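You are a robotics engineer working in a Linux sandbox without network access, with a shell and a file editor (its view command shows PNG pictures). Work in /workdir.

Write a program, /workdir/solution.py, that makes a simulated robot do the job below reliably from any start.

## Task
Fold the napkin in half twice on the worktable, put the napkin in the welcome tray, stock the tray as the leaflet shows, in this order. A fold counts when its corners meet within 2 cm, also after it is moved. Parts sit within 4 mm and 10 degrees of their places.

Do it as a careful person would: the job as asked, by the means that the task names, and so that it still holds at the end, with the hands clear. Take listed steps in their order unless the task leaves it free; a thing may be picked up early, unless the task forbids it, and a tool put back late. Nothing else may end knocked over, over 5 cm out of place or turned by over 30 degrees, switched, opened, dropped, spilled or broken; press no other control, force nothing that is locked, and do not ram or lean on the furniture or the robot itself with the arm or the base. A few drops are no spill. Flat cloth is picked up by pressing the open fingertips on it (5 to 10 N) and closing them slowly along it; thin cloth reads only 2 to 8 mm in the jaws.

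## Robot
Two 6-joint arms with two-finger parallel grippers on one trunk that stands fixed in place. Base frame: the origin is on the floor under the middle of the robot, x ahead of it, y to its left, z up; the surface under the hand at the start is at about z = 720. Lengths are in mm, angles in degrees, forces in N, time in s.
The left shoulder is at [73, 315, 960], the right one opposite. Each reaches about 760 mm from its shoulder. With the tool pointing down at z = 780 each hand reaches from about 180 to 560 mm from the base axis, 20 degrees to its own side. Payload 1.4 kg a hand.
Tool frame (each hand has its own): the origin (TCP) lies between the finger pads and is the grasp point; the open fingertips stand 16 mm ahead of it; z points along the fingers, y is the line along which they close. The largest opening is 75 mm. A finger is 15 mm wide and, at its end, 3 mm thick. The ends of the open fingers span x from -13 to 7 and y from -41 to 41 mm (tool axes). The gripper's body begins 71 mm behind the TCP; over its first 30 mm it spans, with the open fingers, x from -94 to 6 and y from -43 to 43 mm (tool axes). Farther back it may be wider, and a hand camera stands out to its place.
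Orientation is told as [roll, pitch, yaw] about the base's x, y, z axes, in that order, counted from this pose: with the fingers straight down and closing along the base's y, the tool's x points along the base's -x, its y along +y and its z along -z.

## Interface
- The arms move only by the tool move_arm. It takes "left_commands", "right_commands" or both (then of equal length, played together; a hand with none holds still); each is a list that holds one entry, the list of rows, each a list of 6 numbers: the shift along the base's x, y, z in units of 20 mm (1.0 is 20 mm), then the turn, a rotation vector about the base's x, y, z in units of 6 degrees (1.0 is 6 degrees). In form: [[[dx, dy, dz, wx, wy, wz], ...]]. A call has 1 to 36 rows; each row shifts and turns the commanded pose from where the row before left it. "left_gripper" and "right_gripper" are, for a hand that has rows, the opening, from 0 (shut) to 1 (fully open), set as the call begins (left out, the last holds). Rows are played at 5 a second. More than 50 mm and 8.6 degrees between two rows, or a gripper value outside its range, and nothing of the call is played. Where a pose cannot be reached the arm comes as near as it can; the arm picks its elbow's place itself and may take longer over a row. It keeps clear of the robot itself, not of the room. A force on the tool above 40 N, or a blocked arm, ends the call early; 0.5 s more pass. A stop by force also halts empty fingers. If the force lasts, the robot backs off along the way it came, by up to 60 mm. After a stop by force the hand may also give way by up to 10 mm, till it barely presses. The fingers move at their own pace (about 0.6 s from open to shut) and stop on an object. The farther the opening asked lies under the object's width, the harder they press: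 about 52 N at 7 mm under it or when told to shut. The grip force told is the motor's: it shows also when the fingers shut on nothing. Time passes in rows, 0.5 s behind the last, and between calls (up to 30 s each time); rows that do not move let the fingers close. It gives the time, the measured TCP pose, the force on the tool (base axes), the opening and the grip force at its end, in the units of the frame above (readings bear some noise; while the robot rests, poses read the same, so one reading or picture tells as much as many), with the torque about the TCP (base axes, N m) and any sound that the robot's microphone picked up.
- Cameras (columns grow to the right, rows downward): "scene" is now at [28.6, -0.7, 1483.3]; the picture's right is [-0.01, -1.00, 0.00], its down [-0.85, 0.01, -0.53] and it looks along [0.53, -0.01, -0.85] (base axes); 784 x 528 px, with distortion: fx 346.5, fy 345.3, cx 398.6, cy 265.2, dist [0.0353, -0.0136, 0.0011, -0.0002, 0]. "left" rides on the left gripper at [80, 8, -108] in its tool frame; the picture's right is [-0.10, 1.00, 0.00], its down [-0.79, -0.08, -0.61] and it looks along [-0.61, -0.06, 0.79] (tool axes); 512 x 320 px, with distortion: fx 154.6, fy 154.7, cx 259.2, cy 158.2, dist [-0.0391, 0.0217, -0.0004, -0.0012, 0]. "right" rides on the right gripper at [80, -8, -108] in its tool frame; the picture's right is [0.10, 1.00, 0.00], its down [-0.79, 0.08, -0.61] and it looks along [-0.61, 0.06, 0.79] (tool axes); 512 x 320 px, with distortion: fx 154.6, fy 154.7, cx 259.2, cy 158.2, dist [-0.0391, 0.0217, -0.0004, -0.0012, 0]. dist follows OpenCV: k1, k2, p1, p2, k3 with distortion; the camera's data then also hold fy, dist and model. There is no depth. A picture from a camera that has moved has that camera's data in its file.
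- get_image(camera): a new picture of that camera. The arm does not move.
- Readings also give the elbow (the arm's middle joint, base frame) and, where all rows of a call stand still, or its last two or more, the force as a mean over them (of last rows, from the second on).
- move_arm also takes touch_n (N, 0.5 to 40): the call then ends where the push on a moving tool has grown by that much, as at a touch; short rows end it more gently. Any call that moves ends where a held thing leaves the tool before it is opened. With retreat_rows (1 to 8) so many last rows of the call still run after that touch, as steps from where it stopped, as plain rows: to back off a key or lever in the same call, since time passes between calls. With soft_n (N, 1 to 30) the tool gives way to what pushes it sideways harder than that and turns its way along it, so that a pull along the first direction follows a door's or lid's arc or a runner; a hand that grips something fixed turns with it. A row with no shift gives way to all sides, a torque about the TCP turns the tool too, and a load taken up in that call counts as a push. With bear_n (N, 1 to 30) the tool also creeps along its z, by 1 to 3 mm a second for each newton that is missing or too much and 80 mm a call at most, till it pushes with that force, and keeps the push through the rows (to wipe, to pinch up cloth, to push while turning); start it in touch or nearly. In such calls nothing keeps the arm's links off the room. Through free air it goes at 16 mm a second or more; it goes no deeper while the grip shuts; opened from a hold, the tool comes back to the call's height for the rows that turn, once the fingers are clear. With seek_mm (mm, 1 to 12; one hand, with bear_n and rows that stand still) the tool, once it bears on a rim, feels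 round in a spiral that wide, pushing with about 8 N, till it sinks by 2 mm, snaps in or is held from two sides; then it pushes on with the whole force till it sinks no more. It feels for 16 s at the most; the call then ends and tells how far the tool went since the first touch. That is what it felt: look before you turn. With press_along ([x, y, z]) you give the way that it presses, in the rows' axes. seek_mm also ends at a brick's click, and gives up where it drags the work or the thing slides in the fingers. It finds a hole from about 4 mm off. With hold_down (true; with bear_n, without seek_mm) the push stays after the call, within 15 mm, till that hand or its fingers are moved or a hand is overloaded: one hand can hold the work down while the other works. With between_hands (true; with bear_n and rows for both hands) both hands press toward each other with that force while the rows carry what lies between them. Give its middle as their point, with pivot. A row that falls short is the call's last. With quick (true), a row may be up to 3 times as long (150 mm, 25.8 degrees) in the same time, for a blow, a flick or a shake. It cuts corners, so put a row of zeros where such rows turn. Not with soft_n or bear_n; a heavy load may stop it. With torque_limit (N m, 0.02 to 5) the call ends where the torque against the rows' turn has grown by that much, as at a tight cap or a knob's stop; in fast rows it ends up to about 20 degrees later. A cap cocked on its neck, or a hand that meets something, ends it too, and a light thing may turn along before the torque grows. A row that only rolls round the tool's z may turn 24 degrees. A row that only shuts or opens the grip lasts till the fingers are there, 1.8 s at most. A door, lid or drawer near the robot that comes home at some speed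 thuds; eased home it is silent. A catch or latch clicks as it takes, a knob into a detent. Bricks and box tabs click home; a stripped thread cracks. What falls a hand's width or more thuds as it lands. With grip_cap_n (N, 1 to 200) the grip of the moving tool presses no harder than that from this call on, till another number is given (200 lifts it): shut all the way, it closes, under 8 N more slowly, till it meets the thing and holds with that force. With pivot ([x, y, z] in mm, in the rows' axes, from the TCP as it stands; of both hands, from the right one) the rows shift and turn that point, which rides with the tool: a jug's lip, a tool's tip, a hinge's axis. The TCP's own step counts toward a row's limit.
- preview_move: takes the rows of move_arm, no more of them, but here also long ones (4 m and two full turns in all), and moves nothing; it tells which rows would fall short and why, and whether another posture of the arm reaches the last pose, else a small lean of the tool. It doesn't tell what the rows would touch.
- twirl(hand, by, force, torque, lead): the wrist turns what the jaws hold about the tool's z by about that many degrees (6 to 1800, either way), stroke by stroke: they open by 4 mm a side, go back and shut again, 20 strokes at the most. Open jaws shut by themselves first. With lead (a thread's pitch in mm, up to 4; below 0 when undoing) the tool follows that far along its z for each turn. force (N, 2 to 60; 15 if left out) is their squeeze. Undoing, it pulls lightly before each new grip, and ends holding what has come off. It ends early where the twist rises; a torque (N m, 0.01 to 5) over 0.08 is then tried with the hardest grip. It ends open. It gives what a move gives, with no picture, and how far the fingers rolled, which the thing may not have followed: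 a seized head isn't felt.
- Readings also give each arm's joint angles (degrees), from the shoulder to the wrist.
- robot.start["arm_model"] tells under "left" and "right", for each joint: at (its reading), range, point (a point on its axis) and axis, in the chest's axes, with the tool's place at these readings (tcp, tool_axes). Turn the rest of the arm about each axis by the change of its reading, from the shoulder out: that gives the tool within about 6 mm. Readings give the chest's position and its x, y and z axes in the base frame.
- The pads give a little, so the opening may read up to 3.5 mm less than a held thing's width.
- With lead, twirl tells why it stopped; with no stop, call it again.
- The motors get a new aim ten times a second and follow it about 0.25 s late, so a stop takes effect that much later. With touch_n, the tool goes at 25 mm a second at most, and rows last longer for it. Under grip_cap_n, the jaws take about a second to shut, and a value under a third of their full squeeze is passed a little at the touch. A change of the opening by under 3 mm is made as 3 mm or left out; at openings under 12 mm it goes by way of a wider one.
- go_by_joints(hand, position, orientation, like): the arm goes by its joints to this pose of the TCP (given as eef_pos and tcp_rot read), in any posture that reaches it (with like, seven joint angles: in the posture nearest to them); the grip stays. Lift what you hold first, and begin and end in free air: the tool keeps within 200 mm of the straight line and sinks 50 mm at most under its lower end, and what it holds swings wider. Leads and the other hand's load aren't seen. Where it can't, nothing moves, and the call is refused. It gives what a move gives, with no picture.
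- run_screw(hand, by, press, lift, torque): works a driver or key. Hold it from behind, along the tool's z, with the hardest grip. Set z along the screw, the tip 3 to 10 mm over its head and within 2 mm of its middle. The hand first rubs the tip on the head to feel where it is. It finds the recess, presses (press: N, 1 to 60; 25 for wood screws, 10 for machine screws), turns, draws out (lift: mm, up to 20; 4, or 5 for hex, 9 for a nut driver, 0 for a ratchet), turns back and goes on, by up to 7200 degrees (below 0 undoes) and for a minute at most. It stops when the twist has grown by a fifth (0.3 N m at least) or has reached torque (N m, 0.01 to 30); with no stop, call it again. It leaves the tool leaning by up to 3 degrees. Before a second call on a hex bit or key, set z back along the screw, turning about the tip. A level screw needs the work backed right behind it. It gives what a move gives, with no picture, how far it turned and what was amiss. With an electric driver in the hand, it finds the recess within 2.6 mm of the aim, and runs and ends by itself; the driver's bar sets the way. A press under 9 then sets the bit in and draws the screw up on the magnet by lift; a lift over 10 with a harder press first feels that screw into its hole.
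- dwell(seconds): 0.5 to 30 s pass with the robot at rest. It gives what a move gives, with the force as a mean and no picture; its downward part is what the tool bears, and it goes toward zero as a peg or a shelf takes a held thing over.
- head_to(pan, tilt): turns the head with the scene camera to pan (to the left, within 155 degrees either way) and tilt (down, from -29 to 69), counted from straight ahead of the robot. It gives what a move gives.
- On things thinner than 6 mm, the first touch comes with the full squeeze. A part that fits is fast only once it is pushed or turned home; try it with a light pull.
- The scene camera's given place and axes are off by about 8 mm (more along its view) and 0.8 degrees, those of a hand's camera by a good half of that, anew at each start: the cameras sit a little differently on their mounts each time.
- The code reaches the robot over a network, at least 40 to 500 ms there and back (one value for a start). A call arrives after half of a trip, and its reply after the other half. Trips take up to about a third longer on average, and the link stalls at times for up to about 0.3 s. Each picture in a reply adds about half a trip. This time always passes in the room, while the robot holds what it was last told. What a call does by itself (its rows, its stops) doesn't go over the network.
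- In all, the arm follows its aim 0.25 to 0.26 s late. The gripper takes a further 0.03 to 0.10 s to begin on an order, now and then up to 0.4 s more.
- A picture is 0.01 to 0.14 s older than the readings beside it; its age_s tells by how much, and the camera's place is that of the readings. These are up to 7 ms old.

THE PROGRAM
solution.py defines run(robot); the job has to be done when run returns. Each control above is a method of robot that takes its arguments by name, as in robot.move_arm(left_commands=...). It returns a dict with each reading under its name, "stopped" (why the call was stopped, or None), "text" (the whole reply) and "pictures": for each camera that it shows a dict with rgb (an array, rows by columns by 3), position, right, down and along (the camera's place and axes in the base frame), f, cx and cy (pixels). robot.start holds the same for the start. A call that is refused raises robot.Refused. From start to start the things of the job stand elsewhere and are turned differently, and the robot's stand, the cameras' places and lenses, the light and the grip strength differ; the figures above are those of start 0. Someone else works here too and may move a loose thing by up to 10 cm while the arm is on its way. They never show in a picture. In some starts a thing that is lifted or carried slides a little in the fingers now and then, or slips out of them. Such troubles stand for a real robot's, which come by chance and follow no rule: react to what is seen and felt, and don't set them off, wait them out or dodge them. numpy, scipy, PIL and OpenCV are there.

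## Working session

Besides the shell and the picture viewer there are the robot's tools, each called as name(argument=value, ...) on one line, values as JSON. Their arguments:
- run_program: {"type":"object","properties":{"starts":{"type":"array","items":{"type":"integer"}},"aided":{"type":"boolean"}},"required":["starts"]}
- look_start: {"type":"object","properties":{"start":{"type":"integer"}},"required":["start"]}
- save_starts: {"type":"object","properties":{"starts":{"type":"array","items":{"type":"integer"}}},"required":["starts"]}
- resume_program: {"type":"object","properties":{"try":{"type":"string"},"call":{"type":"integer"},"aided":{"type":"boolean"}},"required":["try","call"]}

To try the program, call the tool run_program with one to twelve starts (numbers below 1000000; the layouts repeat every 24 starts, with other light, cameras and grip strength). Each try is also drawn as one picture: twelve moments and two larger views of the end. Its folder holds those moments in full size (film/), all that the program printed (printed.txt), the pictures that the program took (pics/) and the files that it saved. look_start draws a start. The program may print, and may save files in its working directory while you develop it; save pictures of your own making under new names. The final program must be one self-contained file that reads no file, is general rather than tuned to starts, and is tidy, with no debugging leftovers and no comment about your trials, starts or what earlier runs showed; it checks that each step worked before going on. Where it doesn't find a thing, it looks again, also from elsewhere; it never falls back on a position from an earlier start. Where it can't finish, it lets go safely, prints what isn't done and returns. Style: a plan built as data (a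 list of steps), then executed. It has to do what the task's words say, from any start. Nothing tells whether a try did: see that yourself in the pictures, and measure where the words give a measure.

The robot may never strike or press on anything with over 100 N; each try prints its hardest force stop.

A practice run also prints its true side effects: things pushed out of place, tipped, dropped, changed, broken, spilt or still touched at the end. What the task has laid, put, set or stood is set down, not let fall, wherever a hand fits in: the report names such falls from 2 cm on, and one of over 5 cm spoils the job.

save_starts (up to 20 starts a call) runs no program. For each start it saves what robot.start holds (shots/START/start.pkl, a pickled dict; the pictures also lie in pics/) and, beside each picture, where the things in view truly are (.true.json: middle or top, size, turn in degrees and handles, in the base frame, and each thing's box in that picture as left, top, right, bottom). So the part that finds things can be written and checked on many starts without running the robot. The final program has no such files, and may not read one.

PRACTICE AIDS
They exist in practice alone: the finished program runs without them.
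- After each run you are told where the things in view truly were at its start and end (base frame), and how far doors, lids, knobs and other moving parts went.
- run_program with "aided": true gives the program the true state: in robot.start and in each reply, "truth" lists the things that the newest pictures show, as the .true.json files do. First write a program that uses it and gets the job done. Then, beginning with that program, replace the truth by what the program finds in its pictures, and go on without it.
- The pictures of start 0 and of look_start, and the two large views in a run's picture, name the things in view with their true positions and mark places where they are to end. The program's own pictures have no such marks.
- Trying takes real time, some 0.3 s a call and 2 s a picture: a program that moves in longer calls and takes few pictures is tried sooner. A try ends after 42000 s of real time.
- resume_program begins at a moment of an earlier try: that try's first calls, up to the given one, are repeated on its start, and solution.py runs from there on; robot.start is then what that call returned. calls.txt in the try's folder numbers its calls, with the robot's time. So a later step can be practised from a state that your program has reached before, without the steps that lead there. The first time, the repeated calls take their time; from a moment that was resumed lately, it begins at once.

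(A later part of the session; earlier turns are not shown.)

```bash
cd /workdir; cat dev/src/m_napkin.py
```

```text
# ---------------------------------------------------------------- handling the napkin

HALF = NAPKIN / 2
RIDGE_INSET = 17.0
P = dict(op1=44, f1=8, side1=1, f2=18, op2=70, at=0.5, bias=0, knee=0.72, inset=45, depth=30, cap=8, low=14, roll=0)


@dataclass
class Pinch:
    """Where the fingertips meet the cloth, and the hand's yaw, opening and lean there."""
    point: np.ndarray
    yaw: float
    opening: float = 50.0
    lean: float = 0.0
    cost: float = 0.0
    press: float = 8.0
    squeeze: float = 60.0

    @property
    def pose(self):
        return by_nib(self.point, tool(self.yaw, self.lean))


@dataclass
class Lay:
    """A planned lift of the napkin through the stops of `rise`, and its way down through the points of `slope`.

    A stop gives, for each hand, the point of its nib and its orientation. `across` points from the right hand to the left.
    """
    pinches: dict
    rise: list
    across: np.ndarray
    widest: float
    slope: list
    roll: np.ndarray = field(default_factory=lambda: np.zeros(3))

    def stop(self, middle, span, rolled=0.0):
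        return {arm: (middle + arm.side * span / 2 * self.across, turn(rolled * self.roll) @ R) for arm, (_, R) in self.rise[-1].items()}


def slope(start, end, hanging):
    """The way down for cloth that hangs this far under the fingers, so that it trails behind them from its first touch."""
    return [start + (end - start) * t + height * Z
            for t, height in ((0, hanging + 45), (0, hanging + 15), (0.42, P['knee'] * hanging), (0.88, 0.1 * hanging + 4), (1, 6))]


class ClothWork(Worker):
    """Pinching, hanging and laying cloth."""

    grips = ()
    failures = ()

    def see_cloth(self):
        self.park()
        view = self.overview()
        self.table.add(view, self.covered)
        uv = view.project(self.table.points)
        cloth = find_cloth(view, self.table, grow(hidden(view, self.table, self.things()), 1))
        wood = grow(bare_wood(sample(view.rgb.astype(np.float32), uv), view.shows(uv)), 2)
        self.free = (wood | grow(cloth.mask, 5)) & ~self.covered
        return cloth

    def is_free(self, middle, way, long, wide):
        d = (self.table.points[::3, ::3] - middle) @ np.array([way, np.cross(Z, way)]).T
        inside = (np.abs(d) < [long / 2, wide / 2]).all(-1)
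        return (inside & ~self.free[::3, ::3]).sum() < 4

    def pinch_options(self, arm, wish, spread, leans):
        """Pinches like the wished one that an arm can make with both fingertips on the table, each with the arm's shape."""
        options, out = [], bearing(wish.point - arm.chain.base)
        for change, flip in itertools.product(range(-spread, spread + 1, 10), (0, 180)):
            yaw, last = out + wrap(wish.yaw + change + flip - out), None
            for lean in sorted(leans, key=abs) if abs(yaw - out) < (90 if spread > 20 else 130) else []:
                if spread > 20 and last is not None and lean < last + 15:
                    continue
                cost = (change / (5 + spread / 4)) ** 2 + (lean / 35) ** 2 + (lean / 36) ** 6 + (abs(yaw - out) / 100) ** 4
                pinch = replace(wish, yaw=yaw, lean=lean, cost=cost)
                q = arm.joints(shifted(pinch.pose, -8 * Z), margin=9)
                if q is not None and clearance(arm.shape(q, wish.opening), self.solids()) > 5 and self.can_rise(arm, pinch.pose):
                    last = lean
                    options.append((pinch, arm.shape(q, wish.opening)))
        return options

    def can_rise(self, arm, pose):
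        try:
            return all(self.leaned(arm, nib_of(pose) + by * Z, pose[1], 7.0) for by in (70, 170))
        except Trouble:
            return False

    def choose_pinches(self, wishes, spread, leans=range(-25, 41, 5)):
        """The best pinches like the wished ones that the hands can make together."""
        if sum(arm.side * wish.point[1] for arm, wish in wishes.items()) < -40 and len(wishes) > 1:
            return None
        options = [self.pinch_options(arm, wish, spread, leans) for arm, wish in wishes.items()]
        best, least = None, np.inf
        for choice in sorted(itertools.product(*options), key=lambda c: sum(pinch.cost for pinch, _ in c)):
            pinches, shapes = zip(*choice)
            cost = sum(pinch.cost for pinch in pinches)
            if cost > least:
                break
            gap = gap_between(*shapes) if len(shapes) > 1 else np.inf
            cost += 0.2 * max(ARM_GAP + 12 - gap, 0)
            if gap > ARM_GAP and cost < least:
                best, least = dict(zip(wishes, pinches)), cost
        return best

    def holding(self, stop, margins=(11.0,)):
        """Poses for a stop, leaned as reach and room need it."""
        for margin, gap, least in itertools.product(margins, (ARM_GAP + 10, ARM_GAP), (-30, 10, 20, 30, 40)):
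            try:
                poses = {arm: self.leaned(arm, point, R, margin, least, margin - 5) for arm, (point, R) in stop.items()}
            except Trouble:
                continue
            if self.gap(poses, 5) > gap - 11 + margin:
                return poses
        raise Trouble('the hands cannot hold the napkin there')

    def carry(self, stops, **options):
        poses = [self.holding(stop, (11.0, 7.0, 3.0)) for stop in stops]
        self.body.move({arm: [p[arm] for p in poses] for arm in stops[0]}, **options)

    def approach(self, pinches):
        """Brings open fingertips to just above the cloth. Returns the poses in which they will touch it."""
        self.travel({arm: self.raised(arm, pinch.pose, 70) for arm, pinch in pinches.items()},
                    {arm: pinch.opening for arm, pinch in pinches.items()})
        for arm in pinches:
            self.look(arm)
        poses = {arm: self.leaned(arm, pinch.point, pinch.pose[1], 6.0) for arm, pinch in pinches.items()}
        hover = {arm: shifted(pose, 12 * Z) for arm, pose in poses.items()}
        self.body.move({arm: [pose] for arm, pose in hover.items()}, pace=18)
        self.body.settle(hover, within=1.2, rounds=3, degrees=1.0)
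        return poses

    def pinch(self, pinches, lift=25.0):
        """Presses open fingertips on the cloth, shuts them and lifts. A light press takes the upper layer, a firm one all."""
        poses, like = self.approach(pinches), next(iter(pinches.values()))
        self.body.move({arm: [shifted(pose, -2 * Z)] for arm, pose in poses.items()}, pace=8, rest=3, push=-like.press * Z, pressing=True)
        HOOK('pressed', poses)
        for _ in range(2):
            if not self.body.grip({arm: 0 for arm in poses}, rows=9, grip_cap_n=like.squeeze)['stopped']:
                break
        HOOK('shut')
        self.body.move({arm: [self.raised(arm, pose, lift)] for arm, pose in poses.items()}, pace=15)
        HOOK('lifted')
        self.check_held(poses)

    @staticmethod
    def holds_cloth(arm):
        return 0.6 < arm.opening < 24 and arm.squeeze > 1

    def check_held(self, arms):
        if not all(map(self.holds_cloth, arms)):
            raise Trouble('the napkin is not in the fingers')

    def let_go(self, arms, opening=30):
        if arms:
            self.grips = [nib_of(arm.pose) for arm in arms]
            self.body.grip({arm: max(opening, arm.opening) for arm in arms}, rows=3)
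            self.body.move({arm: [self.raised(arm, arm.pose, 35), self.raised(arm, shifted(arm.pose, 20 * arm.side * Y), 70)]
                            for arm in arms}, pace=20, rest=0)

    def stretch(self, lay):
        """Moves the hands apart till the cloth between them is taut. Returns how far apart they are."""
        def span():
            return (nib_of(self.left.pose) - nib_of(self.right.pose)) @ lay.across

        top = np.mean([point for point, _ in lay.rise[-1].values()], axis=0)
        while span() < lay.widest - 6:
            before, step = span(), min(lay.widest / 8, lay.widest - span())
            self.carry([lay.stop(top, before + step)], pace=10, pressing=True)
            self.check_held(self.arms)
            if span() < before + 0.5 * step:
                break
        return span()

    def plan_lay(self, pinches, slope, across, widest=0.0, follow=None):
        """How to lift the napkin and draw it down a slope, with the hands abreast along `across`.

        The hands turn by the share `follow` of the cloth's turn; without it they turn as suits their reach.
        """
        middle = np.mean([pinch.point for pinch in pinches.values()], axis=0)
        top = at_height((middle + slope[0]) / 2, slope[0][2])
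        line = sum(arm.side * (pinch.point - middle) for arm, pinch in pinches.items())
        spin = wrap(bearing(across) - bearing(line)) if widest else 0.0
        span = widest and np.clip(0.95 * norm(line), min(160, widest - 8), widest - 8)
        for share in (follow,) if follow else (1.0, 0.6, 0.2):
            rise = [{} for _ in range(4)]
            for arm, pinch in pinches.items():
                yaw, lean = pinch.yaw + share * spin, pinch.lean
                if not follow:
                    yaw, lean = -arm.side * share * np.clip(-arm.side * (pinch.yaw + spin), -35, 110), 0
                for stop, t, up in zip(rise, (0.1, 0.4, 0.7, 1), (0.45, 0.75, 0.9, 1)):
                    aside = arm.side * (norm(line) + t * (span - norm(line))) / 2 * heading(bearing(line) + t * spin)
                    stop[arm] = (middle + (top - middle) * [t, t, up] + aside,
                                 tool(pinch.yaw + t * (yaw - pinch.yaw), pinch.lean + t * (lean - pinch.lean)))
            lay = Lay(pinches, rise, heading(bearing(line) + spin), widest, slope)
            try:
                for stop in [lay.stop(point, apart) for point in slope[::-1] + [top] for apart in {span, widest}] + rise:
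                    self.holding(stop)
                return lay
            except Trouble:
                continue
        return None

    def lay(self, lay):
        """Takes hold of the napkin, hangs it and lays it down again."""
        HOOK('plan', lay.pinches)
        arms = list(lay.pinches)
        try:
            self.pinch(lay.pinches)
            self.carry(lay.rise, pace=28)
            self.check_held(arms)
            span = self.stretch(lay) - lay.widest / 80 if lay.widest else 0
            self.carry([lay.stop(point, span) for point in lay.slope[:2]], pace=22, rest=4, loaded=True)
            HOOK('hang')
            self.carry([lay.stop(point, span, t) for point, t in zip(lay.slope[2:], (0.3, 0.9, 1) if lay.roll.any() else (0, 0, 0))], pace=20, loaded=True)
            HOOK('down')
            self.failures = ()
        except Trouble:
            self.failures += (lay.pinches,)
            self.sink([arm for arm in arms if self.holds_cloth(arm)])
            raise
        finally:
            self.let_go([arm for arm in arms if arm.opening < 20 or nib_of(arm.pose)[2] < TABLE_Z + 40])

    def sink(self, arms):
        """Takes hands that still hold cloth down to the middle of the free table, if they can get there."""
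        try:
            if arms and max(nib_of(arm.pose)[2] for arm in arms) > TABLE_Z + 45:
                place, middle = self.free_places()[0], np.mean([nib_of(arm.pose) for arm in arms], axis=0)
                self.carry([{arm: (at_height(place + nib_of(arm.pose) - middle, z), arm.pose[1]) for arm in arms}
                            for z in (middle[2], TABLE_Z + 20)], pace=25, loaded=True)
        except Trouble:
            pass

    def free_places(self):
        """Middles of free patches of table for the open napkin, the roomiest and handiest first."""
        wish, found = np.array([self.table.low[0] + 168, 0, TABLE_Z]), []
        taken = np.pad(~self.free, 1, constant_values=True).astype(np.float32)
        for spare in (120, 100, 80, 60, 40, 20, 0, -20, -40):
            cells = ((NAPKIN + np.array([spare, min(spare, 30)])) / CELL).astype(int)
            blocked = cv2.boxFilter(taken, -1, tuple(cells), normalize=False, borderType=cv2.BORDER_REPLICATE)[1:-1, 1:-1]
            places = self.table.points[blocked < 25]
            if len(places):
                cost = np.linalg.norm((places - wish) * [3, 1, 1], axis=1) - spare - min(spare, 40)
                found.append((cost.min(), places[cost.argmin()]))
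        if not found:
            raise Trouble('there is no room for the napkin on the table')
        return [place for _, place in sorted(found, key=lambda f: f[0])]


class NapkinWork(ClothWork):
    """Spreading and folding the napkin."""

    def long_slope(self, end, way, length):
        """A slope that starts as far back as there is room."""
        room = end[0] - max(self.table.low[0] - 45, 185) if way[0] > 0 else self.table.low[0] + 345 - end[0]
        start = end - way * min(room / abs(way[0]), 1.4 * length)
        return [start + (length + 60) * Z, start + (length + 15) * Z, (start + end) / 2 + (length / 2 + 10) * Z, end + 5 * Z]

    def was_held(self, bend):
        return any(norm(flat(bend.point - grip)) < 80 for grip in self.grips)

    def two_hand_spreads(self, cloth):
        """Lays that take the napkin by the ends of a hem and draw it out with that hem in front."""
        choices = []
        for merit, start, end in cloth.hems()[:8] if cloth.area > 0.3 * NAPKIN ** 2 else cloth.far_sides():
            if min(start.hold[0][0], end.hold[0][0]) > self.table.low[0] + 15:
                merit -= 250 * (self.was_held(start) and self.was_held(end))
                for side, bends in ((1, (end, start)), (-1, (start, end))):
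                    spin = abs(wrap(90 * side - bearing(end.point - start.point)))
                    if spin < 125:
                        choices.append((merit - 0.2 * spin + 25 * side, side, bends))
        ways = [(merit, side, {arm: Pinch(*bend.hold) for arm, bend in zip(self.arms, bends)}, 80, NAPKIN - 8, None) for merit, side, bends in choices]
        ways += [(merit + 60, side, self.hem_sweeps(cloth, bends), 20, NAPKIN + 14 - 2 * P['inset'], 1.0) for merit, side, bends in choices
                 if P['inset'] and cloth.area > 0.62 * NAPKIN ** 2 and norm(bends[0].point - bends[1].point) > 225]
        for _, side, wishes, spread, widest, follow in sorted(ways, key=lambda way: -way[0])[:14]:
            pinches = self.is_new(wishes) and self.choose_pinches(wishes, spread)
            for place, share in itertools.product(self.free_places()[:3], (follow, None) if follow else (None,)) if pinches else []:
                lay = self.plan_lay(pinches, self.long_slope(place + side * (HALF - 8) * X, side * X, NAPKIN - 14), Y, widest, share)
                yield lay and (replace(lay, roll=np.radians(P['roll']) * side * Y) if follow else lay)

    def hem_sweeps(self, cloth, bends):
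        """Pinches that take a hem by its edge and leave the corners alone."""
        wishes = {}
        for arm, bend, other in zip(self.arms, bends, bends[::-1]):
            along = unit(other.point - bend.point)
            inward = np.cross(Z, along) * np.sign(np.cross(Z, along) @ (cloth.middle - bend.point))
            d = cloth.outline - bend.point - P['inset'] * along
            edge = cloth.outline[(np.abs(d @ along) + 0.1 * np.abs(d @ inward)).argmin()]
            wishes[arm] = Pinch(edge + (P['depth'] - 23) * inward, bearing(along), 46)
        return wishes

    def is_new(self, wishes):
        """Whether these pinches differ from those that have failed since the napkin last moved."""
        return not any(failed.keys() == wishes.keys() and all(norm(failed[arm].point - wish.point) < 12 for arm, wish in wishes.items())
                       for failed in self.failures)

    def one_hand_spreads(self, cloth):
        """Lays that take the napkin by a sharp tip and draw it out along the diagonal."""
        bends = [bend for bend in cloth.bends() if bend.hold[0][0] > self.table.low[0] + 15]
        for bend in sorted(bends, key=lambda bend: bend.angle - 60 * cloth.squareness(bend) + 80 * self.was_held(bend))[:4]:
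            for arm in sorted(self.arms, key=lambda arm: -arm.side * bend.point[1]):
                wishes = {arm: Pinch(*bend.hold)}
                pinches = self.is_new(wishes) and self.choose_pinches(wishes, 80)
                way = heading(45 * arm.side)
                for place in self.free_places()[:3] if pinches else []:
                    yield self.plan_lay(pinches, self.long_slope(place + 160 * way, way, 1.15 * NAPKIN), Y)

    def spread_once(self, cloth, one_hand=False):
        """Takes some of the folds out of the napkin by hanging it."""
        two, one = self.two_hand_spreads(cloth), self.one_hand_spreads(cloth)
        self.lay(first(itertools.chain(one, two) if one_hand else itertools.chain(two, one), 'the napkin offers no place to take it by'))

    def in_order(self, cloth):
        """The napkin's corners, counter-clockwise, with the side that was last held between the second and the third."""
        corners = cloth.corners()
        k = np.linalg.norm((corners + np.roll(corners, -1, axis=0)) / 2 - np.mean(self.grips, axis=0), axis=1).argmin()
        return np.roll(corners, 1 - k, axis=0)

    def lies_open(self, cloth):
        a, b, c, d = self.in_order(cloth)
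        return (cloth.area > 0.9 * NAPKIN ** 2 and abs(norm(a - d) - NAPKIN) < 10 and min(norm(b - a), norm(c - d)) > NAPKIN - 22
                and abs(unit(b - a + c - d)[0]) > 0.85)

    def first_folds(self, left, right):
        """Lays that take the open napkin by the ends of its middle line, so that its halves hang side by side."""
        along, choices = unit(right - left), []
        pinches = self.choose_pinches({arm: Pinch(end + RIDGE_INSET * way, bearing(along), P['op1'], press=P['f1'])
                                       for arm, end, way in zip(self.arms, (left, right), (along, -along))}, 0)
        for spin, side, x, y in itertools.product(range(-40, 41, 10), (1, -1), range(110, 250, 20), range(-160, 161, 20)):
            across, place = heading(bearing(-along) + spin), np.array([self.table.low[0] + x, y, TABLE_Z])
            if pinches and x > HALF * (abs(across[0]) + abs(across[1]) / 2) + 20:
                cost = (y / 100) ** 2 + ((place[0] - 410) / 80) ** 2 + (spin / 15) ** 2 + (across[0] / 0.4) ** 2 + 3 * (side != P['side1'])
                choices.append((cost, across, side * np.cross(across, Z), place))
        for _, across, way, place in sorted(choices, key=lambda choice: choice[0]):
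            end = place + HALF / 2 * way
            if self.is_free(end - 88 * way, way, 215, NAPKIN + 16) and any(self.second_folds(place, across)):
                yield self.plan_lay(pinches, slope(end - 215 * way, end, HALF - 10), across, norm(right - left) - 2 * RIDGE_INSET + 10, 1.0)

    def second_folds(self, middle, along):
        """Lays that take a strip by its middle, so that its halves hang side by side, and lay it down with the fold towards the tray."""
        way = -along * np.sign(along[1])
        for arm in self.arms[::-1]:
            wish = Pinch(middle - P['bias'] * way, bearing(np.cross(Z, way)), P['op2'], press=P['f2'])
            pinches = self.choose_pinches({arm: wish}, 0, range(10, 41, 5))
            for ahead in (70, 40, 100) if pinches else ():
                end = middle + ahead * way
                end[0] = max(end[0], self.table.low[0] + 115)
                lay = self.plan_lay(pinches, slope(end - 215 * way, end, HALF - 10), Y, follow=1.0)
                if lay:
                    yield replace(lay, roll=np.radians(25) * np.cross(Z, way))

    def fold_once(self, cloth):
        a, b, c, d = self.in_order(cloth)
        ends = cloth.on_border([a + HALF * unit(b - a), d + HALF * unit(c - d)], unit(b - a + c - d))
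        HOOK('ends', ends)
        self.lay(first(self.first_folds(*sorted(ends, key=lambda end: -end[1])), 'there is no room to fold the napkin'))

    def fold_again(self, cloth):
        a, b, c, d = self.in_order(cloth)
        along = unit(c - b + d - a)
        rough = (b + c) / 2 + P['at'] * (a + d - b - c) / 2
        middle, = cloth.on_border([rough], along)
        HOOK('note', ('snap', round((middle - rough) @ along, 1)))
        self.lay(first(self.second_folds(middle, along), 'there is no room to fold the napkin again'))

    def unfold_strip(self, cloth):
        """Takes the upper layer by its hem and draws the napkin out again."""
        a, b, c, d = self.in_order(cloth)
        inward = unit(b - a + c - d)
        for ends in sorted([(a, d), (d, a)], key=lambda ends: -ends[0][1]):
            along = unit(ends[1] - ends[0])
            side = np.sign(np.cross(along, inward)[2]) * -1
            pinches = self.choose_pinches({arm: Pinch(end + 24 * way + 28 * inward, bearing(along), 36)
                                           for arm, end, way in zip(self.arms, ends, (along, -along))}, 20)
            for place in self.free_places()[:3] if pinches else []:
                yield self.plan_lay(pinches, self.long_slope(place + side * (HALF - 8) * X, side * X, NAPKIN - 14), Y, NAPKIN - 8)

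    def unfold_by(self, point):
        """Takes the upper layer at a point and hangs the napkin from there."""
        for arm in sorted(self.arms, key=lambda arm: -arm.side * point[1]):
            pinches = self.choose_pinches({arm: Pinch(point, 0, 34)}, 80)
            way = heading(45 * arm.side)
            for place in self.free_places()[:3] if pinches else []:
                yield self.plan_lay(pinches, self.long_slope(place + 160 * way, way, 1.2 * NAPKIN), Y)

    def drag_way(self, pinch, middle, tray, way):
        """The stops that draw the folded napkin over the rim, so that it enters the tray along `way`."""
        start, end = pinch.point, tray.bed + 52 * way
        knee = tray.bed - min(190, 0.6 * norm(flat(tray.bed - start))) * way
        t = np.linspace(0, 1, 60)[:, None]
        curve = (1 - t) ** 3 * start + 3 * t * (1 - t) * knee + t ** 3 * end
        marks = np.r_[0, np.cumsum(np.linalg.norm(np.diff(curve, axis=0), axis=1))]
        stops, behind, yaw = [], middle, pinch.yaw
        for last, point in itertools.pairwise(resampled(curve, marks, np.linspace(0, marks[-1], int(marks[-1] / 30) + 2))):
            yaw += wrap(bearing(point - behind) - bearing(last - behind))
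            behind = point - unit(flat(point - behind)) * 1.3 * norm(start - middle)
            near = Solid(tray.centre, tray.axes, np.r_[TRAY_HALF, 50]).distance(point)
            stops.append((at_height(point, np.interp(near, [25, 90], [RIM_Z + 14, TABLE_Z + P['low']])), yaw))
        return stops + [(at_height(end + 6 * way, BED_Z + 8), yaw)]

    def put_in_tray(self, cloth, tray):
        """Takes the folded napkin by the middle of its last fold and draws it into the tray."""
        arm, (a, b, c, d) = self.right, self.in_order(cloth)
        along = unit(c - b)
        inward = np.cross(Z, along)
        wish = Pinch((b + c) / 2 + 8 * inward, bearing(along), 48, press=12, squeeze=P['cap'])
        choices = []
        for (pinch, _), k in itertools.product(self.pinch_options(arm, wish, 10, range(0, 41, 5)), range(4)):
            way = heading(tray.yaw + 90 * k)
            veer = abs(wrap(bearing(way) - bearing(tray.bed - pinch.point)))
            if veer < 75:
                choices.append((pinch.cost + (veer / 40) ** 2 + (wrap(bearing(way) - bearing(-inward)) / 70) ** 2, pinch, way))
        for _, pinch, way in sorted(choices, key=lambda choice: choice[0]):
            stops = self.drag_way(pinch, cloth.middle, tray, way)
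            for follow, roll in itertools.product((1.0, 0.7), (20, 0)):
                plan = [{arm: (point, turn(np.radians(roll) * max(0, (i + 4 - len(stops)) / 3) * np.cross(Z, way))
                               @ tool(pinch.yaw + follow * (yaw - pinch.yaw), pinch.lean * max(1 - i / 4, 0)))}
                        for i, (point, yaw) in enumerate(stops)]
                try:
                    for stop in plan:
                        self.holding(stop, (7.0,))
                except Trouble:
                    continue
                HOOK('plan', {arm: pinch})
                HOOK('note', ('drag', round(bearing(way)), follow, roll, round(stops[-1][1] - pinch.yaw)))
                try:
                    self.pinch({arm: pinch}, P['low'])
                    self.carry(plan[:len(plan) // 3], pace=14, loaded=True)
                    HOOK('hang')
                    self.carry(plan[len(plan) // 3:], pace=14, loaded=True)
                    HOOK('down')
                finally:
                    self.let_go([arm], 26)
                return
        raise Trouble('the tray is out of reach')

HOOK=lambda *a: None
```

```bash
cd /workdir; cat dev/p_lab4.py; cat dev/hs.py; cat dev/src/g_cloth.py
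```

```text
import sys; sys.path.insert(0,'/workdir/dev')
from hs import *
import random
def hk(w):
    def hook(tag,a=None):
        if tag=='plan':
            STATE['pics'][-1].update(poses=[p.pose for p in a.values()],P=dict(P),pinches=list(a.values())); log('PLAN',[(p.point.round(),round(p.yaw),p.lean,p.opening) for p in a.values()]); STATE['P']=a; return
        if tag=='note': log('NOTE',a); return
        if tag=='ends': STATE['pics'][-1]['ends']=a; return
        if tag in('pressed','lifted'): log('  ',tag,*[f'{x.name[0]} open {x.opening} sq {x.squeeze} off {nib_of(x.pose)-p.point} F {x.force}' for x,p in STATE['P'].items()]); return
        if w.stage and tag in('hang',): w.overview(); STATE['pics'][-1].update(tag='hang',stage=w.stage); log('HANG',w.stage,gaps(),OC()[:,2]-720)
    sol.HOOK=hook
def look_at(w,tag):
    c=see(w,tag); STATE['pics'][-1].update(stage=w.stage,what=tag,grips=list(w.grips)); return c
def closeups(w,tag):
    m=OC().mean(0); A=w.left if tag=='packet' and m[1]>-60 else w.right; out=bearing(m-A.chain.base)
    for d in (-55,55):
        try:
            w.travel({A:w.leaned(A,at_height(m+15*heading(out+d),775),tool(out+d),6.0,room=8.0)},{A:75}); w.look(A); STATE['pics'][-1]['about']=tag
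        except Trouble as e: log('closeup',e)
def from_tray(w):
    A=w.right; oc=OC(); c=oc[oc[:,2].argmax()]; T=ttray(); p=at_height(c+36*unit(flat(T.bed-c)),729)
    for k in range(5):
        Q=w.choose_pinches({A:Pinch(p,bearing(p-A.chain.base),34,press=5)},80)
        if Q: break
        p=p+12*unit(flat(T.bed-p))
    way=heading(100); place=w.free_places()[0]; end=place+120*way; start=end-250*way
    w.lay(first([Q and w.plan_lay(Q,[start+380*Z,start+330*Z,(start+end)/2+160*Z,end+5*Z],Y)],'no way from tray'))
def late(): return time.time()-STATE['t0']>LIMIT
def ready(w,c):
    a,b,cc,d=w.in_order(c)
    return c.area>.86*NAPKIN**2 and abs(norm(a-d)-NAPKIN)<12 and min(norm(b-a),norm(cc-d))>NAPKIN-34 and abs(unit(b-a+cc-d)[0])>.85 and c.bluntness().max()<20
def cycle(w,rng):
    P.update(side1=rng.choice([1,1,-1]))
    log('CYCLE',P); w.stage=0; best=0; stale=0
    for i in range(10):
        c=look_at(w,'spread')
        if len(w.grips)==2 and ready(w,c): break
        if late(): return
        stale=0 if c.area>best+2500 or c.area>.7*NAPKIN**2 else stale+1; best=max(best,c.area); one=stale==3
        if one: best=0
        try: w.spread_once(c,one)
        except Trouble as e: log('TROUBLE',e,[a.opening for a in w.arms])
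    else: return
    save(w,f'flat{STATE["n"]}'); w.stage=1; w.fold_once(c); c=look_at(w,'fold1')
    if sorted(gaps())[1]>27:
        if late(): return
        w.stage=0; w.lay(first(w.unfold_strip(c),'no unfold')); return
    save(w,f'half{STATE["n"]}'); w.stage=2; w.fold_again(c); c=look_at(w,'fold2'); closeups(w,'packet')
    save(w,f'quarter{STATE["n"]}')
    if max(gaps())<27:
        w.stage=3; w.put_in_tray(c,ttray()); w.park(); w.overview(); STATE['pics'][-1].update(stage=3,what='tray')
        log('SEE tray',gaps(),((OC()-ttray().bed)@ttray().axes).round().tolist()); w.stage=0; closeups(w,'intray')
        if time.time()-STATE['t0']<LIMIT-700: from_tray(w)
        else: return True
    elif time.time()-STATE['t0']<LIMIT-500:
        w.stage=0; m=OC().mean(0); w.lay(first(w.unfold_by(at_height(m+42*unit(flat(c.middle-m)),723)),'no unfold'))
    else: return True
LIMIT=2200
@guarded
def run(robot):
    w=aided(NapkinWork,robot); hk(w); n=startno(); rng=random.Random(n); k=n//24%6
    P.update(inset=[45,45,32,32,20,55][k],roll=[0,-20,0,-20,0,0][k])
    while not late():
        try:
            if cycle(w,rng): break
        except Trouble as e: log('TROUBLE',e,traceback.format_exc().split('\n')[-6:-3])
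        dump()
"""dev harness: logging wrappers round the built module"""
import sys,pickle,time,os,traceback
sys.path.insert(0,'/workdir/dev')
import sol
from sol import *
np.set_printoptions(precision=1,suppress=True,linewidth=200)
_F=None; STATE=dict(n=0,t=0,truth=None,t0=time.time(),pics=[])
def log(*a):
    global _F
    if _F is None: _F=open('log.txt','w')
    _F.write(f"[{STATE['n']} {STATE['t']:.0f}s {time.time()-STATE['t0']:.0f}r] "+' '.join(str(x) for x in a)+'\n');_F.flush()
_call=Body.call
def call(self,control,**k):
    r=_call(self,control,**k); STATE['n']+=1; STATE['t']=r.get('time_s',STATE['t'])
    if r.get('truth') is not None: STATE['truth']=r['truth']
    if control!='preview_move':
      for l in r['text'].split('\n'):
        if any(w in l for w in('reach','sound','touch','left the','slip','heard')): log('   !',l[:160])
    if r['stopped']: log('   stopped',r['stopped'])
    return r
Body.call=call
def truth(name):
    T=[t for t in STATE['truth'] or [] if t['name']==name and 'centre' in t]
    return T[0] if T else None
def ypl(R):
    a=Rotation.from_matrix(R@DOWN.T).as_euler('xyz',degrees=True); return np.array([a[2],-a[1],a[0]])
def keep(view,tag,**k):
    STATE['pics'].append(dict(n=STATE['n'],view=view,tag=tag,truth=STATE['truth'],**k))
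_look=Body.look
def look(self,arm,*a,**k):
    v=_look(self,arm,*a,**k); fit,w,g,sp=self.last_fit
    log(f'  look {arm.name} fit {fit:.2f} innov',w.p-g.p,np.degrees(turn_of(w.R@g.R.T)),'resid',w.p-v.p,'at',arm.pose[0],ypl(arm.pose[1]),'mount',arm.mount,f'{arm.tip_match:.2f}')
    keep(v,arm.name,pose=arm.pose,read=arm.read,opening=arm.opening,fit=fit,raw=w)
    return v
Body.look=look
def dump(): pickle.dump(STATE['pics'],open('pics.pkl','wb'))
def guarded(f):
    def run(robot):
        if 'arm_model' not in robot.start:
            pass
        try: f(robot)
        except Exception: log(traceback.format_exc()); print('EXC',traceback.format_exc()[-300:])
        finally: dump()
    return run

def setup(robot):
    """aided dev start: park, level, map in the true frame"""
    b=Body(robot)
    b.play({a:a.along_joints(a.joints(park(a))) for a in b.arms}); b.call('head_to',pan=0,tilt=58)
    head,mid=level_on_table(b.picture('scene'))
    off=flat(mid-[t for t in STATE['truth'] if t['name']=='worktable'][0]['top'][:2]); log('map off',off)
    head=head.moved(-off); M=TableMap(mid-off[:2])
    t=truth('welcome tray'); d=(M.points-t['centre'])@turn(np.radians(t['yaw'])*Z)
    cov=(abs(d[...,0])<140)&(abs(d[...,1])<200); M.add(head,cov)
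    return b,head,M,cov
def park(a): return np.array([150,a.side*555,1000.]),tool(a.side*70,10)
def startno(): return int(os.getcwd().split('start')[-1])

def tsolids():
    if STATE.get('sid') is not STATE['all']: STATE['sid']=STATE['all']; STATE['sol']=_tsolids()
    return STATE['sol']
def _tsolids():
    out=[]
    for t in STATE['all']:
        if 'centre' in t and 'size' in t and t['name']!='napkin':
            R=turn(np.radians(t['yaw'])*Z); h=np.array(t['size'])/2; c=np.array(t['centre'])
            if t.get('tilt',0)>45: h=np.array([h[2],h[2],h[0]]) if 'flask' not in t['name'] else np.array([45,45,20])
            if t['name']=='welcome tray': out+=Tray(c,t['yaw']).solids(); continue
            if 'leaflet' in t['name']: out.append(Solid(c+[50,0,0],R,h-[0,50,0])); continue
            out.append(Solid(c,R,h))
    return out
def aided(cls,robot):
    class W(cls):
        def things(s): return tsolids()
    globals()['W']=W; W.__qualname__='W'; W.__module__='hs'
    w=W(robot); w.park(); w.body.call('head_to',pan=0,tilt=58)
    head,mid=level_on_table(w.body.picture('scene')); STATE['all']=STATE['truth']
    off=flat(mid-[t for t in STATE['truth'] if t['name']=='worktable'][0]['top'][:2]); log('map off',off)
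    w.head=head.moved(-off); w.table=M=TableMap(mid-off[:2])
    t=truth('welcome tray'); d=(M.points-t['centre'])@turn(np.radians(t['yaw'])*Z)
    w.covered=(abs(d[...,0])<122)&(abs(d[...,1])<186); M.add(w.head,w.covered)
    w.N=N=np.array(truth('napkin')['centre'])
    for d,z,yaw in [((-90,135),900,25),((-40,135),890,-10),((-100,125),800,-20)]:
        w.travel({a:w.leaned(a,at_height(N+[d[0],a.side*d[1],0],z),tool(-a.side*yaw)) for a in w.arms})
        for a in w.arms: w.look(a)
    return w
def save(w,name):
    r=w.body.robot; w.body.robot=None; pickle.dump((w.__dict__,STATE['all']),open(name+'.pkl','wb')); w.body.robot=r; log('SAVED',name,'after call',STATE['n'])
def resumed(cls,robot,path):
    class W(cls):
        def things(s): return tsolids()
    w=W.__new__(W); w.__dict__,STATE['all']=pickle.load(open(path,'rb')); w.body.robot=robot; return w
def nap(tag=''):
    t=truth('napkin')
    if t: log('NAP',tag,t['top_z'],t['lies_open'],np.array(t['own_corners']).astype(int).tolist())
    return t
if hasattr(sol,'Worker'):
    _ov=Worker.overview
    def ov(s):
        v=_ov(s); keep(v,'scene'); nap(); return v
    Worker.overview=ov
    _gr=Body.grip
    def gr(s,o,*a,**k):
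        r=_gr(s,o,*a,**k); log('  grip',*[f'{x.name} {x.opening} {x.squeeze}N nib {nib_of(x.pose)} {ypl(x.pose[1])} F {x.force}' for x in o]); return r
    Body.grip=gr
def variant():
    L=open('/workdir/dev/variants.txt').read().strip().split('\n'); open('/workdir/dev/variants.txt','w').write('\n'.join(L[1:])); log('VARIANT',L[0]); return eval(L[0])
def OC(): return np.array(truth('napkin')['own_corners'],float)
def gaps():
    oc=OC(); return [round(norm(oc[i]-oc[j])) for i,j in ((0,1),(2,3),(1,2),(3,0),(0,2),(1,3))]
def hooks(w):
    def hook(tag,pinches=None):
        if tag=='plan':
            STATE['pics'][-1]['poses']=[p.pose for p in pinches.values()]; log('PLAN',[(p.point.round(),round(p.yaw),p.lean) for p in pinches.values()]); return
        log('  ',tag,*[f'{a.name[0]} open {a.opening} nib {nib_of(a.pose)}' for a in w.arms])
        if tag in('hang','over','down'): w.overview(); STATE['pics'][-1]['tag']=tag
        if tag in ('hang',):
            for a in w.arms:
                if a.opening<74 or nib_of(a.pose)[2]<740: keep(w.body.picture(a.name),'h'+tag)
    sol.HOOK=hook
def see(w,tag):
    c=w.see_cloth(); STATE['pics'][-1]['cloth']=c; log('SEE',tag,'area',round(c.area/NAPKIN**2,2),'sides',c.sides().round(),'true',truth('napkin')['lies_open'],gaps(),OC()[:,2]-720); return c
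def ccw():
    oc=OC(); oc[:,2]=720; return oc[np.argsort([bearing(p-oc.mean(0)) for p in oc])]

def ttray():
    t=[t for t in STATE['all'] if t['name']=='welcome tray' and 'centre' in t][0]; return Tray(np.array(t['centre']),t['yaw'])
def old_resumed(cls,robot,path,start):
    w=resumed(cls,robot,path); s=pickle.load(open(f'/workdir/shots/{start}/start.pkl','rb'))
    for a in w.arms:
        a.chain=Chain(s['arm_model'][a.name],np.array(s['chest position'])); a.weights=None
    w.body.call('dwell',seconds=.5); return w
# ---------------------------------------------------------------- seeing the napkin

NAPKIN = 288.0
CHECK = 27.0


@dataclass
class Bend:
    """A convex bend of an outline: its point, the ways along the outline from it, and its angle."""
    point: np.ndarray
    ahead: np.ndarray
    behind: np.ndarray
    angle: float
    index: int

    @property
    def inward(self):
        return heading(bearing(self.ahead) + self.angle / 2)

    @property
    def hold(self):
        """Where to pinch it, and the hand's yaw."""
        inset = np.clip(19 / np.tan(np.radians(self.angle / 2)), 15, 38)
        return self.point + inset * self.inward, bearing(self.inward)


@dataclass
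class Cloth:
    """The napkin's outline on the table, counter-clockwise, a point every two millimetres.

    `weave` holds, for each point, four times the direction of the checks beside it as a complex number.
    """
    outline: np.ndarray
    weave: np.ndarray
    mask: np.ndarray
    points: np.ndarray = None
    redness: np.ndarray = None

    def phase(self, point, across):
        """How far a point lies beyond the middle of the nearest red stripe, counted along `across`."""
        d = self.points - point
        weights = np.exp(-(d @ across / 20) ** 2 / 2 - (d @ np.cross(Z, across) / 25) ** 2 / 2)
        return -np.angle((weights * self.redness) @ np.exp(2j * np.pi * (d @ across) / CHECK)) * CHECK / (2 * np.pi)

    def on_border(self, points, across):
        """The points moved along `across` onto the nearest border between a red and a white stripe."""
        phases = np.array([self.phase(point, across) for point in points])
        border = np.sign(np.sin(2 * np.pi * phases / CHECK).sum()) * CHECK / 4
        return [point + wrap(border - phase, CHECK) * across for point, phase in zip(points, phases)]

    @property
    def area(self):
        return cv2.contourArea(self.outline[:, :2].astype(np.float32))

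    @property
    def middle(self):
        m = cv2.moments(self.outline[:, :2].astype(np.float32))
        return np.array([m['m10'] / m['m00'], m['m01'] / m['m00'], TABLE_Z])

    def corners(self):
        """The corners of the four straight sides that fit the outline best: near right, far right, far left, near left."""
        box = cv2.boxPoints(cv2.minAreaRect(self.outline[:, :2].astype(np.float32))).astype(float)
        box = np.c_[box, np.full(4, TABLE_Z)]
        box = box[np.argsort([bearing(p - box.mean(0)) for p in box])]
        sides = []
        for a, b in zip(box, np.roll(box, -1, axis=0)):
            u = unit(b - a)
            n = np.cross(Z, u)
            s, d = (self.outline - a) @ u, (self.outline - a) @ n
            near = (np.abs(s / norm(b - a) - 0.5) < 0.42) & (d < 0.4 * np.abs((box - a) @ n).max())
            slope, offset = np.polyfit(s[near], d[near], 1) if near.sum() > 5 else (0, 0)
            sides.append((a + offset * n, u + slope * n))
        return np.array([p + u * np.linalg.lstsq(np.c_[u, -v], q - p, rcond=None)[0][0]
                         for (p, u), (q, v) in zip(sides[-1:] + sides[:-1], sides)])

    def sides(self):
        """The lengths of the right, far, left and near side."""
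        corners = self.corners()
        return np.linalg.norm(np.roll(corners, -1, axis=0) - corners, axis=1)

    def bluntness(self):
        """How far the outline stays from each corner."""
        return np.linalg.norm(self.corners()[:, None] - self.outline, axis=-1).min(1)

    def bends(self):
        n = 14
        ahead, behind = (np.roll(self.outline, k, axis=0) - self.outline for k in (-n, n))
        angles = np.degrees(np.arctan2(np.cross(ahead, behind)[:, 2], (ahead * behind).sum(1))) % 360
        bends = []
        for i in np.flatnonzero((angles == ndimage.minimum_filter1d(angles, 2 * n + 1, mode='wrap')) & (angles < 165)):
            sides = [self.outline.take(i + way * np.arange(4, 24), axis=0, mode='wrap') for way in (1, -1)]
            u, v = (unit(side[10:].mean(0) - side[:10].mean(0)) for side in sides)
            along = np.linalg.lstsq(np.c_[u, -v], sides[1].mean(0) - sides[0].mean(0), rcond=None)[0][0]
            tip = sides[0].mean(0) + along * u - self.outline[i]
            bends.append(Bend(self.outline[i] + unit(tip) * min(norm(tip), 6), u, v, (bearing(v) - bearing(u)) % 360, i))
        return [bend for bend in bends if bend.angle < 165]

    def alignment(self, indices, way):
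        """How well the checks beside these points of the outline follow a direction, from -1 to 1."""
        return (self.weave.take(indices, mode='wrap') * np.exp(-4j * np.radians(bearing(way)))).real.mean()

    def squareness(self, bend):
        """How much a bend looks like one of the napkin's own corners, from 0 to 1."""
        steps = np.arange(4, 24)
        aligned = min(self.alignment(bend.index + steps, bend.ahead), self.alignment(bend.index - steps, bend.behind))
        return np.clip(aligned / 0.6, 0, 1) * np.clip((35 - abs(bend.angle - 88)) / 20, 0, 1)

    def hems(self):
        """Stretches of the outline between two bends as (merit, start, end). Long, straight ones along the checks are best."""
        found = []
        for a, b in itertools.permutations(self.bends(), 2):
            chord = b.point - a.point
            part = np.arange(a.index, a.index + (b.index - a.index) % len(self.outline)) % len(self.outline)
            if 110 < norm(chord) < 1.25 * NAPKIN and 2 * len(part) < 1.5 * norm(chord):
                off = np.abs((self.outline[part] - a.point) @ np.cross(Z, unit(chord)))
                merit = norm(chord) * (0.3 + 0.7 * self.alignment(part, chord)) - 2.5 * off.mean()
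                merit += sum(50 * self.squareness(bend) - 0.4 * max(bend.angle - 100, 0) for bend in (a, b))
                found.append((merit - 3 * max(norm(chord) - NAPKIN - 14, 0), a, b))
        return sorted(found, key=lambda hem: -hem[0])

    def far_sides(self):
        """For a heap: pairs of bends, far enough apart for two hands, as (merit, right, left). The farthest are best."""
        return [(2 * (a.point[0] + b.point[0]), a, b) for a, b in itertools.permutations(self.bends(), 2)
                if b.point[1] - a.point[1] > 105]


def find_cloth(view, table, ignored, height=TABLE_Z + 3):
    """The largest patch of red and white checks on the table, outside the `ignored` cells."""
    points = table.points + (height - TABLE_Z) * Z
    uv = view.project(points)
    L = logs(sample(view.rgb.astype(np.float32), uv))
    red, yellow = blur(L[..., 0] - L[..., 1], 0.5), blur(L[..., 1] - L[..., 2], 0.6)
    wood = table.known & view.shows(uv)
    paler = np.median(yellow[wood]) - yellow
    pale = (paler > 0.165) & (L.max(-1) > 3.7) & view.shows(uv) & ~ignored
    checks = shrink(pale & (red > np.median(red[wood]) + 0.3), 1)
    count, labels, stats, _ = cv2.connectedComponentsWithStats(shrink(grow(pale & grow(checks, 15), 1), 2).astype(np.uint8))
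    if count < 2 or stats[1:, 4].max() * CELL ** 2 < 6000:
        raise Trouble('the napkin is not seen')
    mask = ndimage.binary_fill_holes(grow(labels == 1 + stats[1:, 4].argmax(), 2) & pale)
    fine = cv2.resize(blur(mask, 0.8), None, fx=2, fy=2) > 0.5
    contour = max(cv2.findContours(fine.astype(np.uint8), cv2.RETR_EXTERNAL, cv2.CHAIN_APPROX_NONE)[0], key=len)[:, 0]
    line = table.low + (contour[:, ::-1] - 0.5) * CELL / 2
    line = ndimage.gaussian_filter1d(line, 1.5, axis=0, mode='wrap')
    if cv2.contourArea(line.astype(np.float32), True) < 0:
        line = line[::-1]
    marks = np.r_[0, np.cumsum(np.linalg.norm(np.diff(line, axis=0), axis=1))]
    line = resampled(line, marks, np.arange(0, marks[-1], 2))
    cells = tuple(np.clip((line - table.low) / CELL, 0, np.array(mask.shape) - 1).astype(int).T)
    inner = shrink(mask, 1)
    pattern = (red - blur(red * inner, 5) / (blur(inner, 5) + 1e-4)) * inner
    ways, power = np.arange(0, 180, 15), []
    for way in ways:
        phase = points @ heading(way) * 2 * np.pi / CHECK
        power.append(blur(blur(pattern * np.cos(phase), 6) ** 2 + blur(pattern * np.sin(phase), 6) ** 2, 4)[cells])
    weave = np.exp(4j * np.radians(ways)) @ power / (np.sum(power, axis=0) + 1e-9)
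    weave /= np.abs(weave) + 0.15
    return Cloth(np.c_[line, np.full(len(line), TABLE_Z)], weave, mask, table.points[inner], pattern[inner])
```

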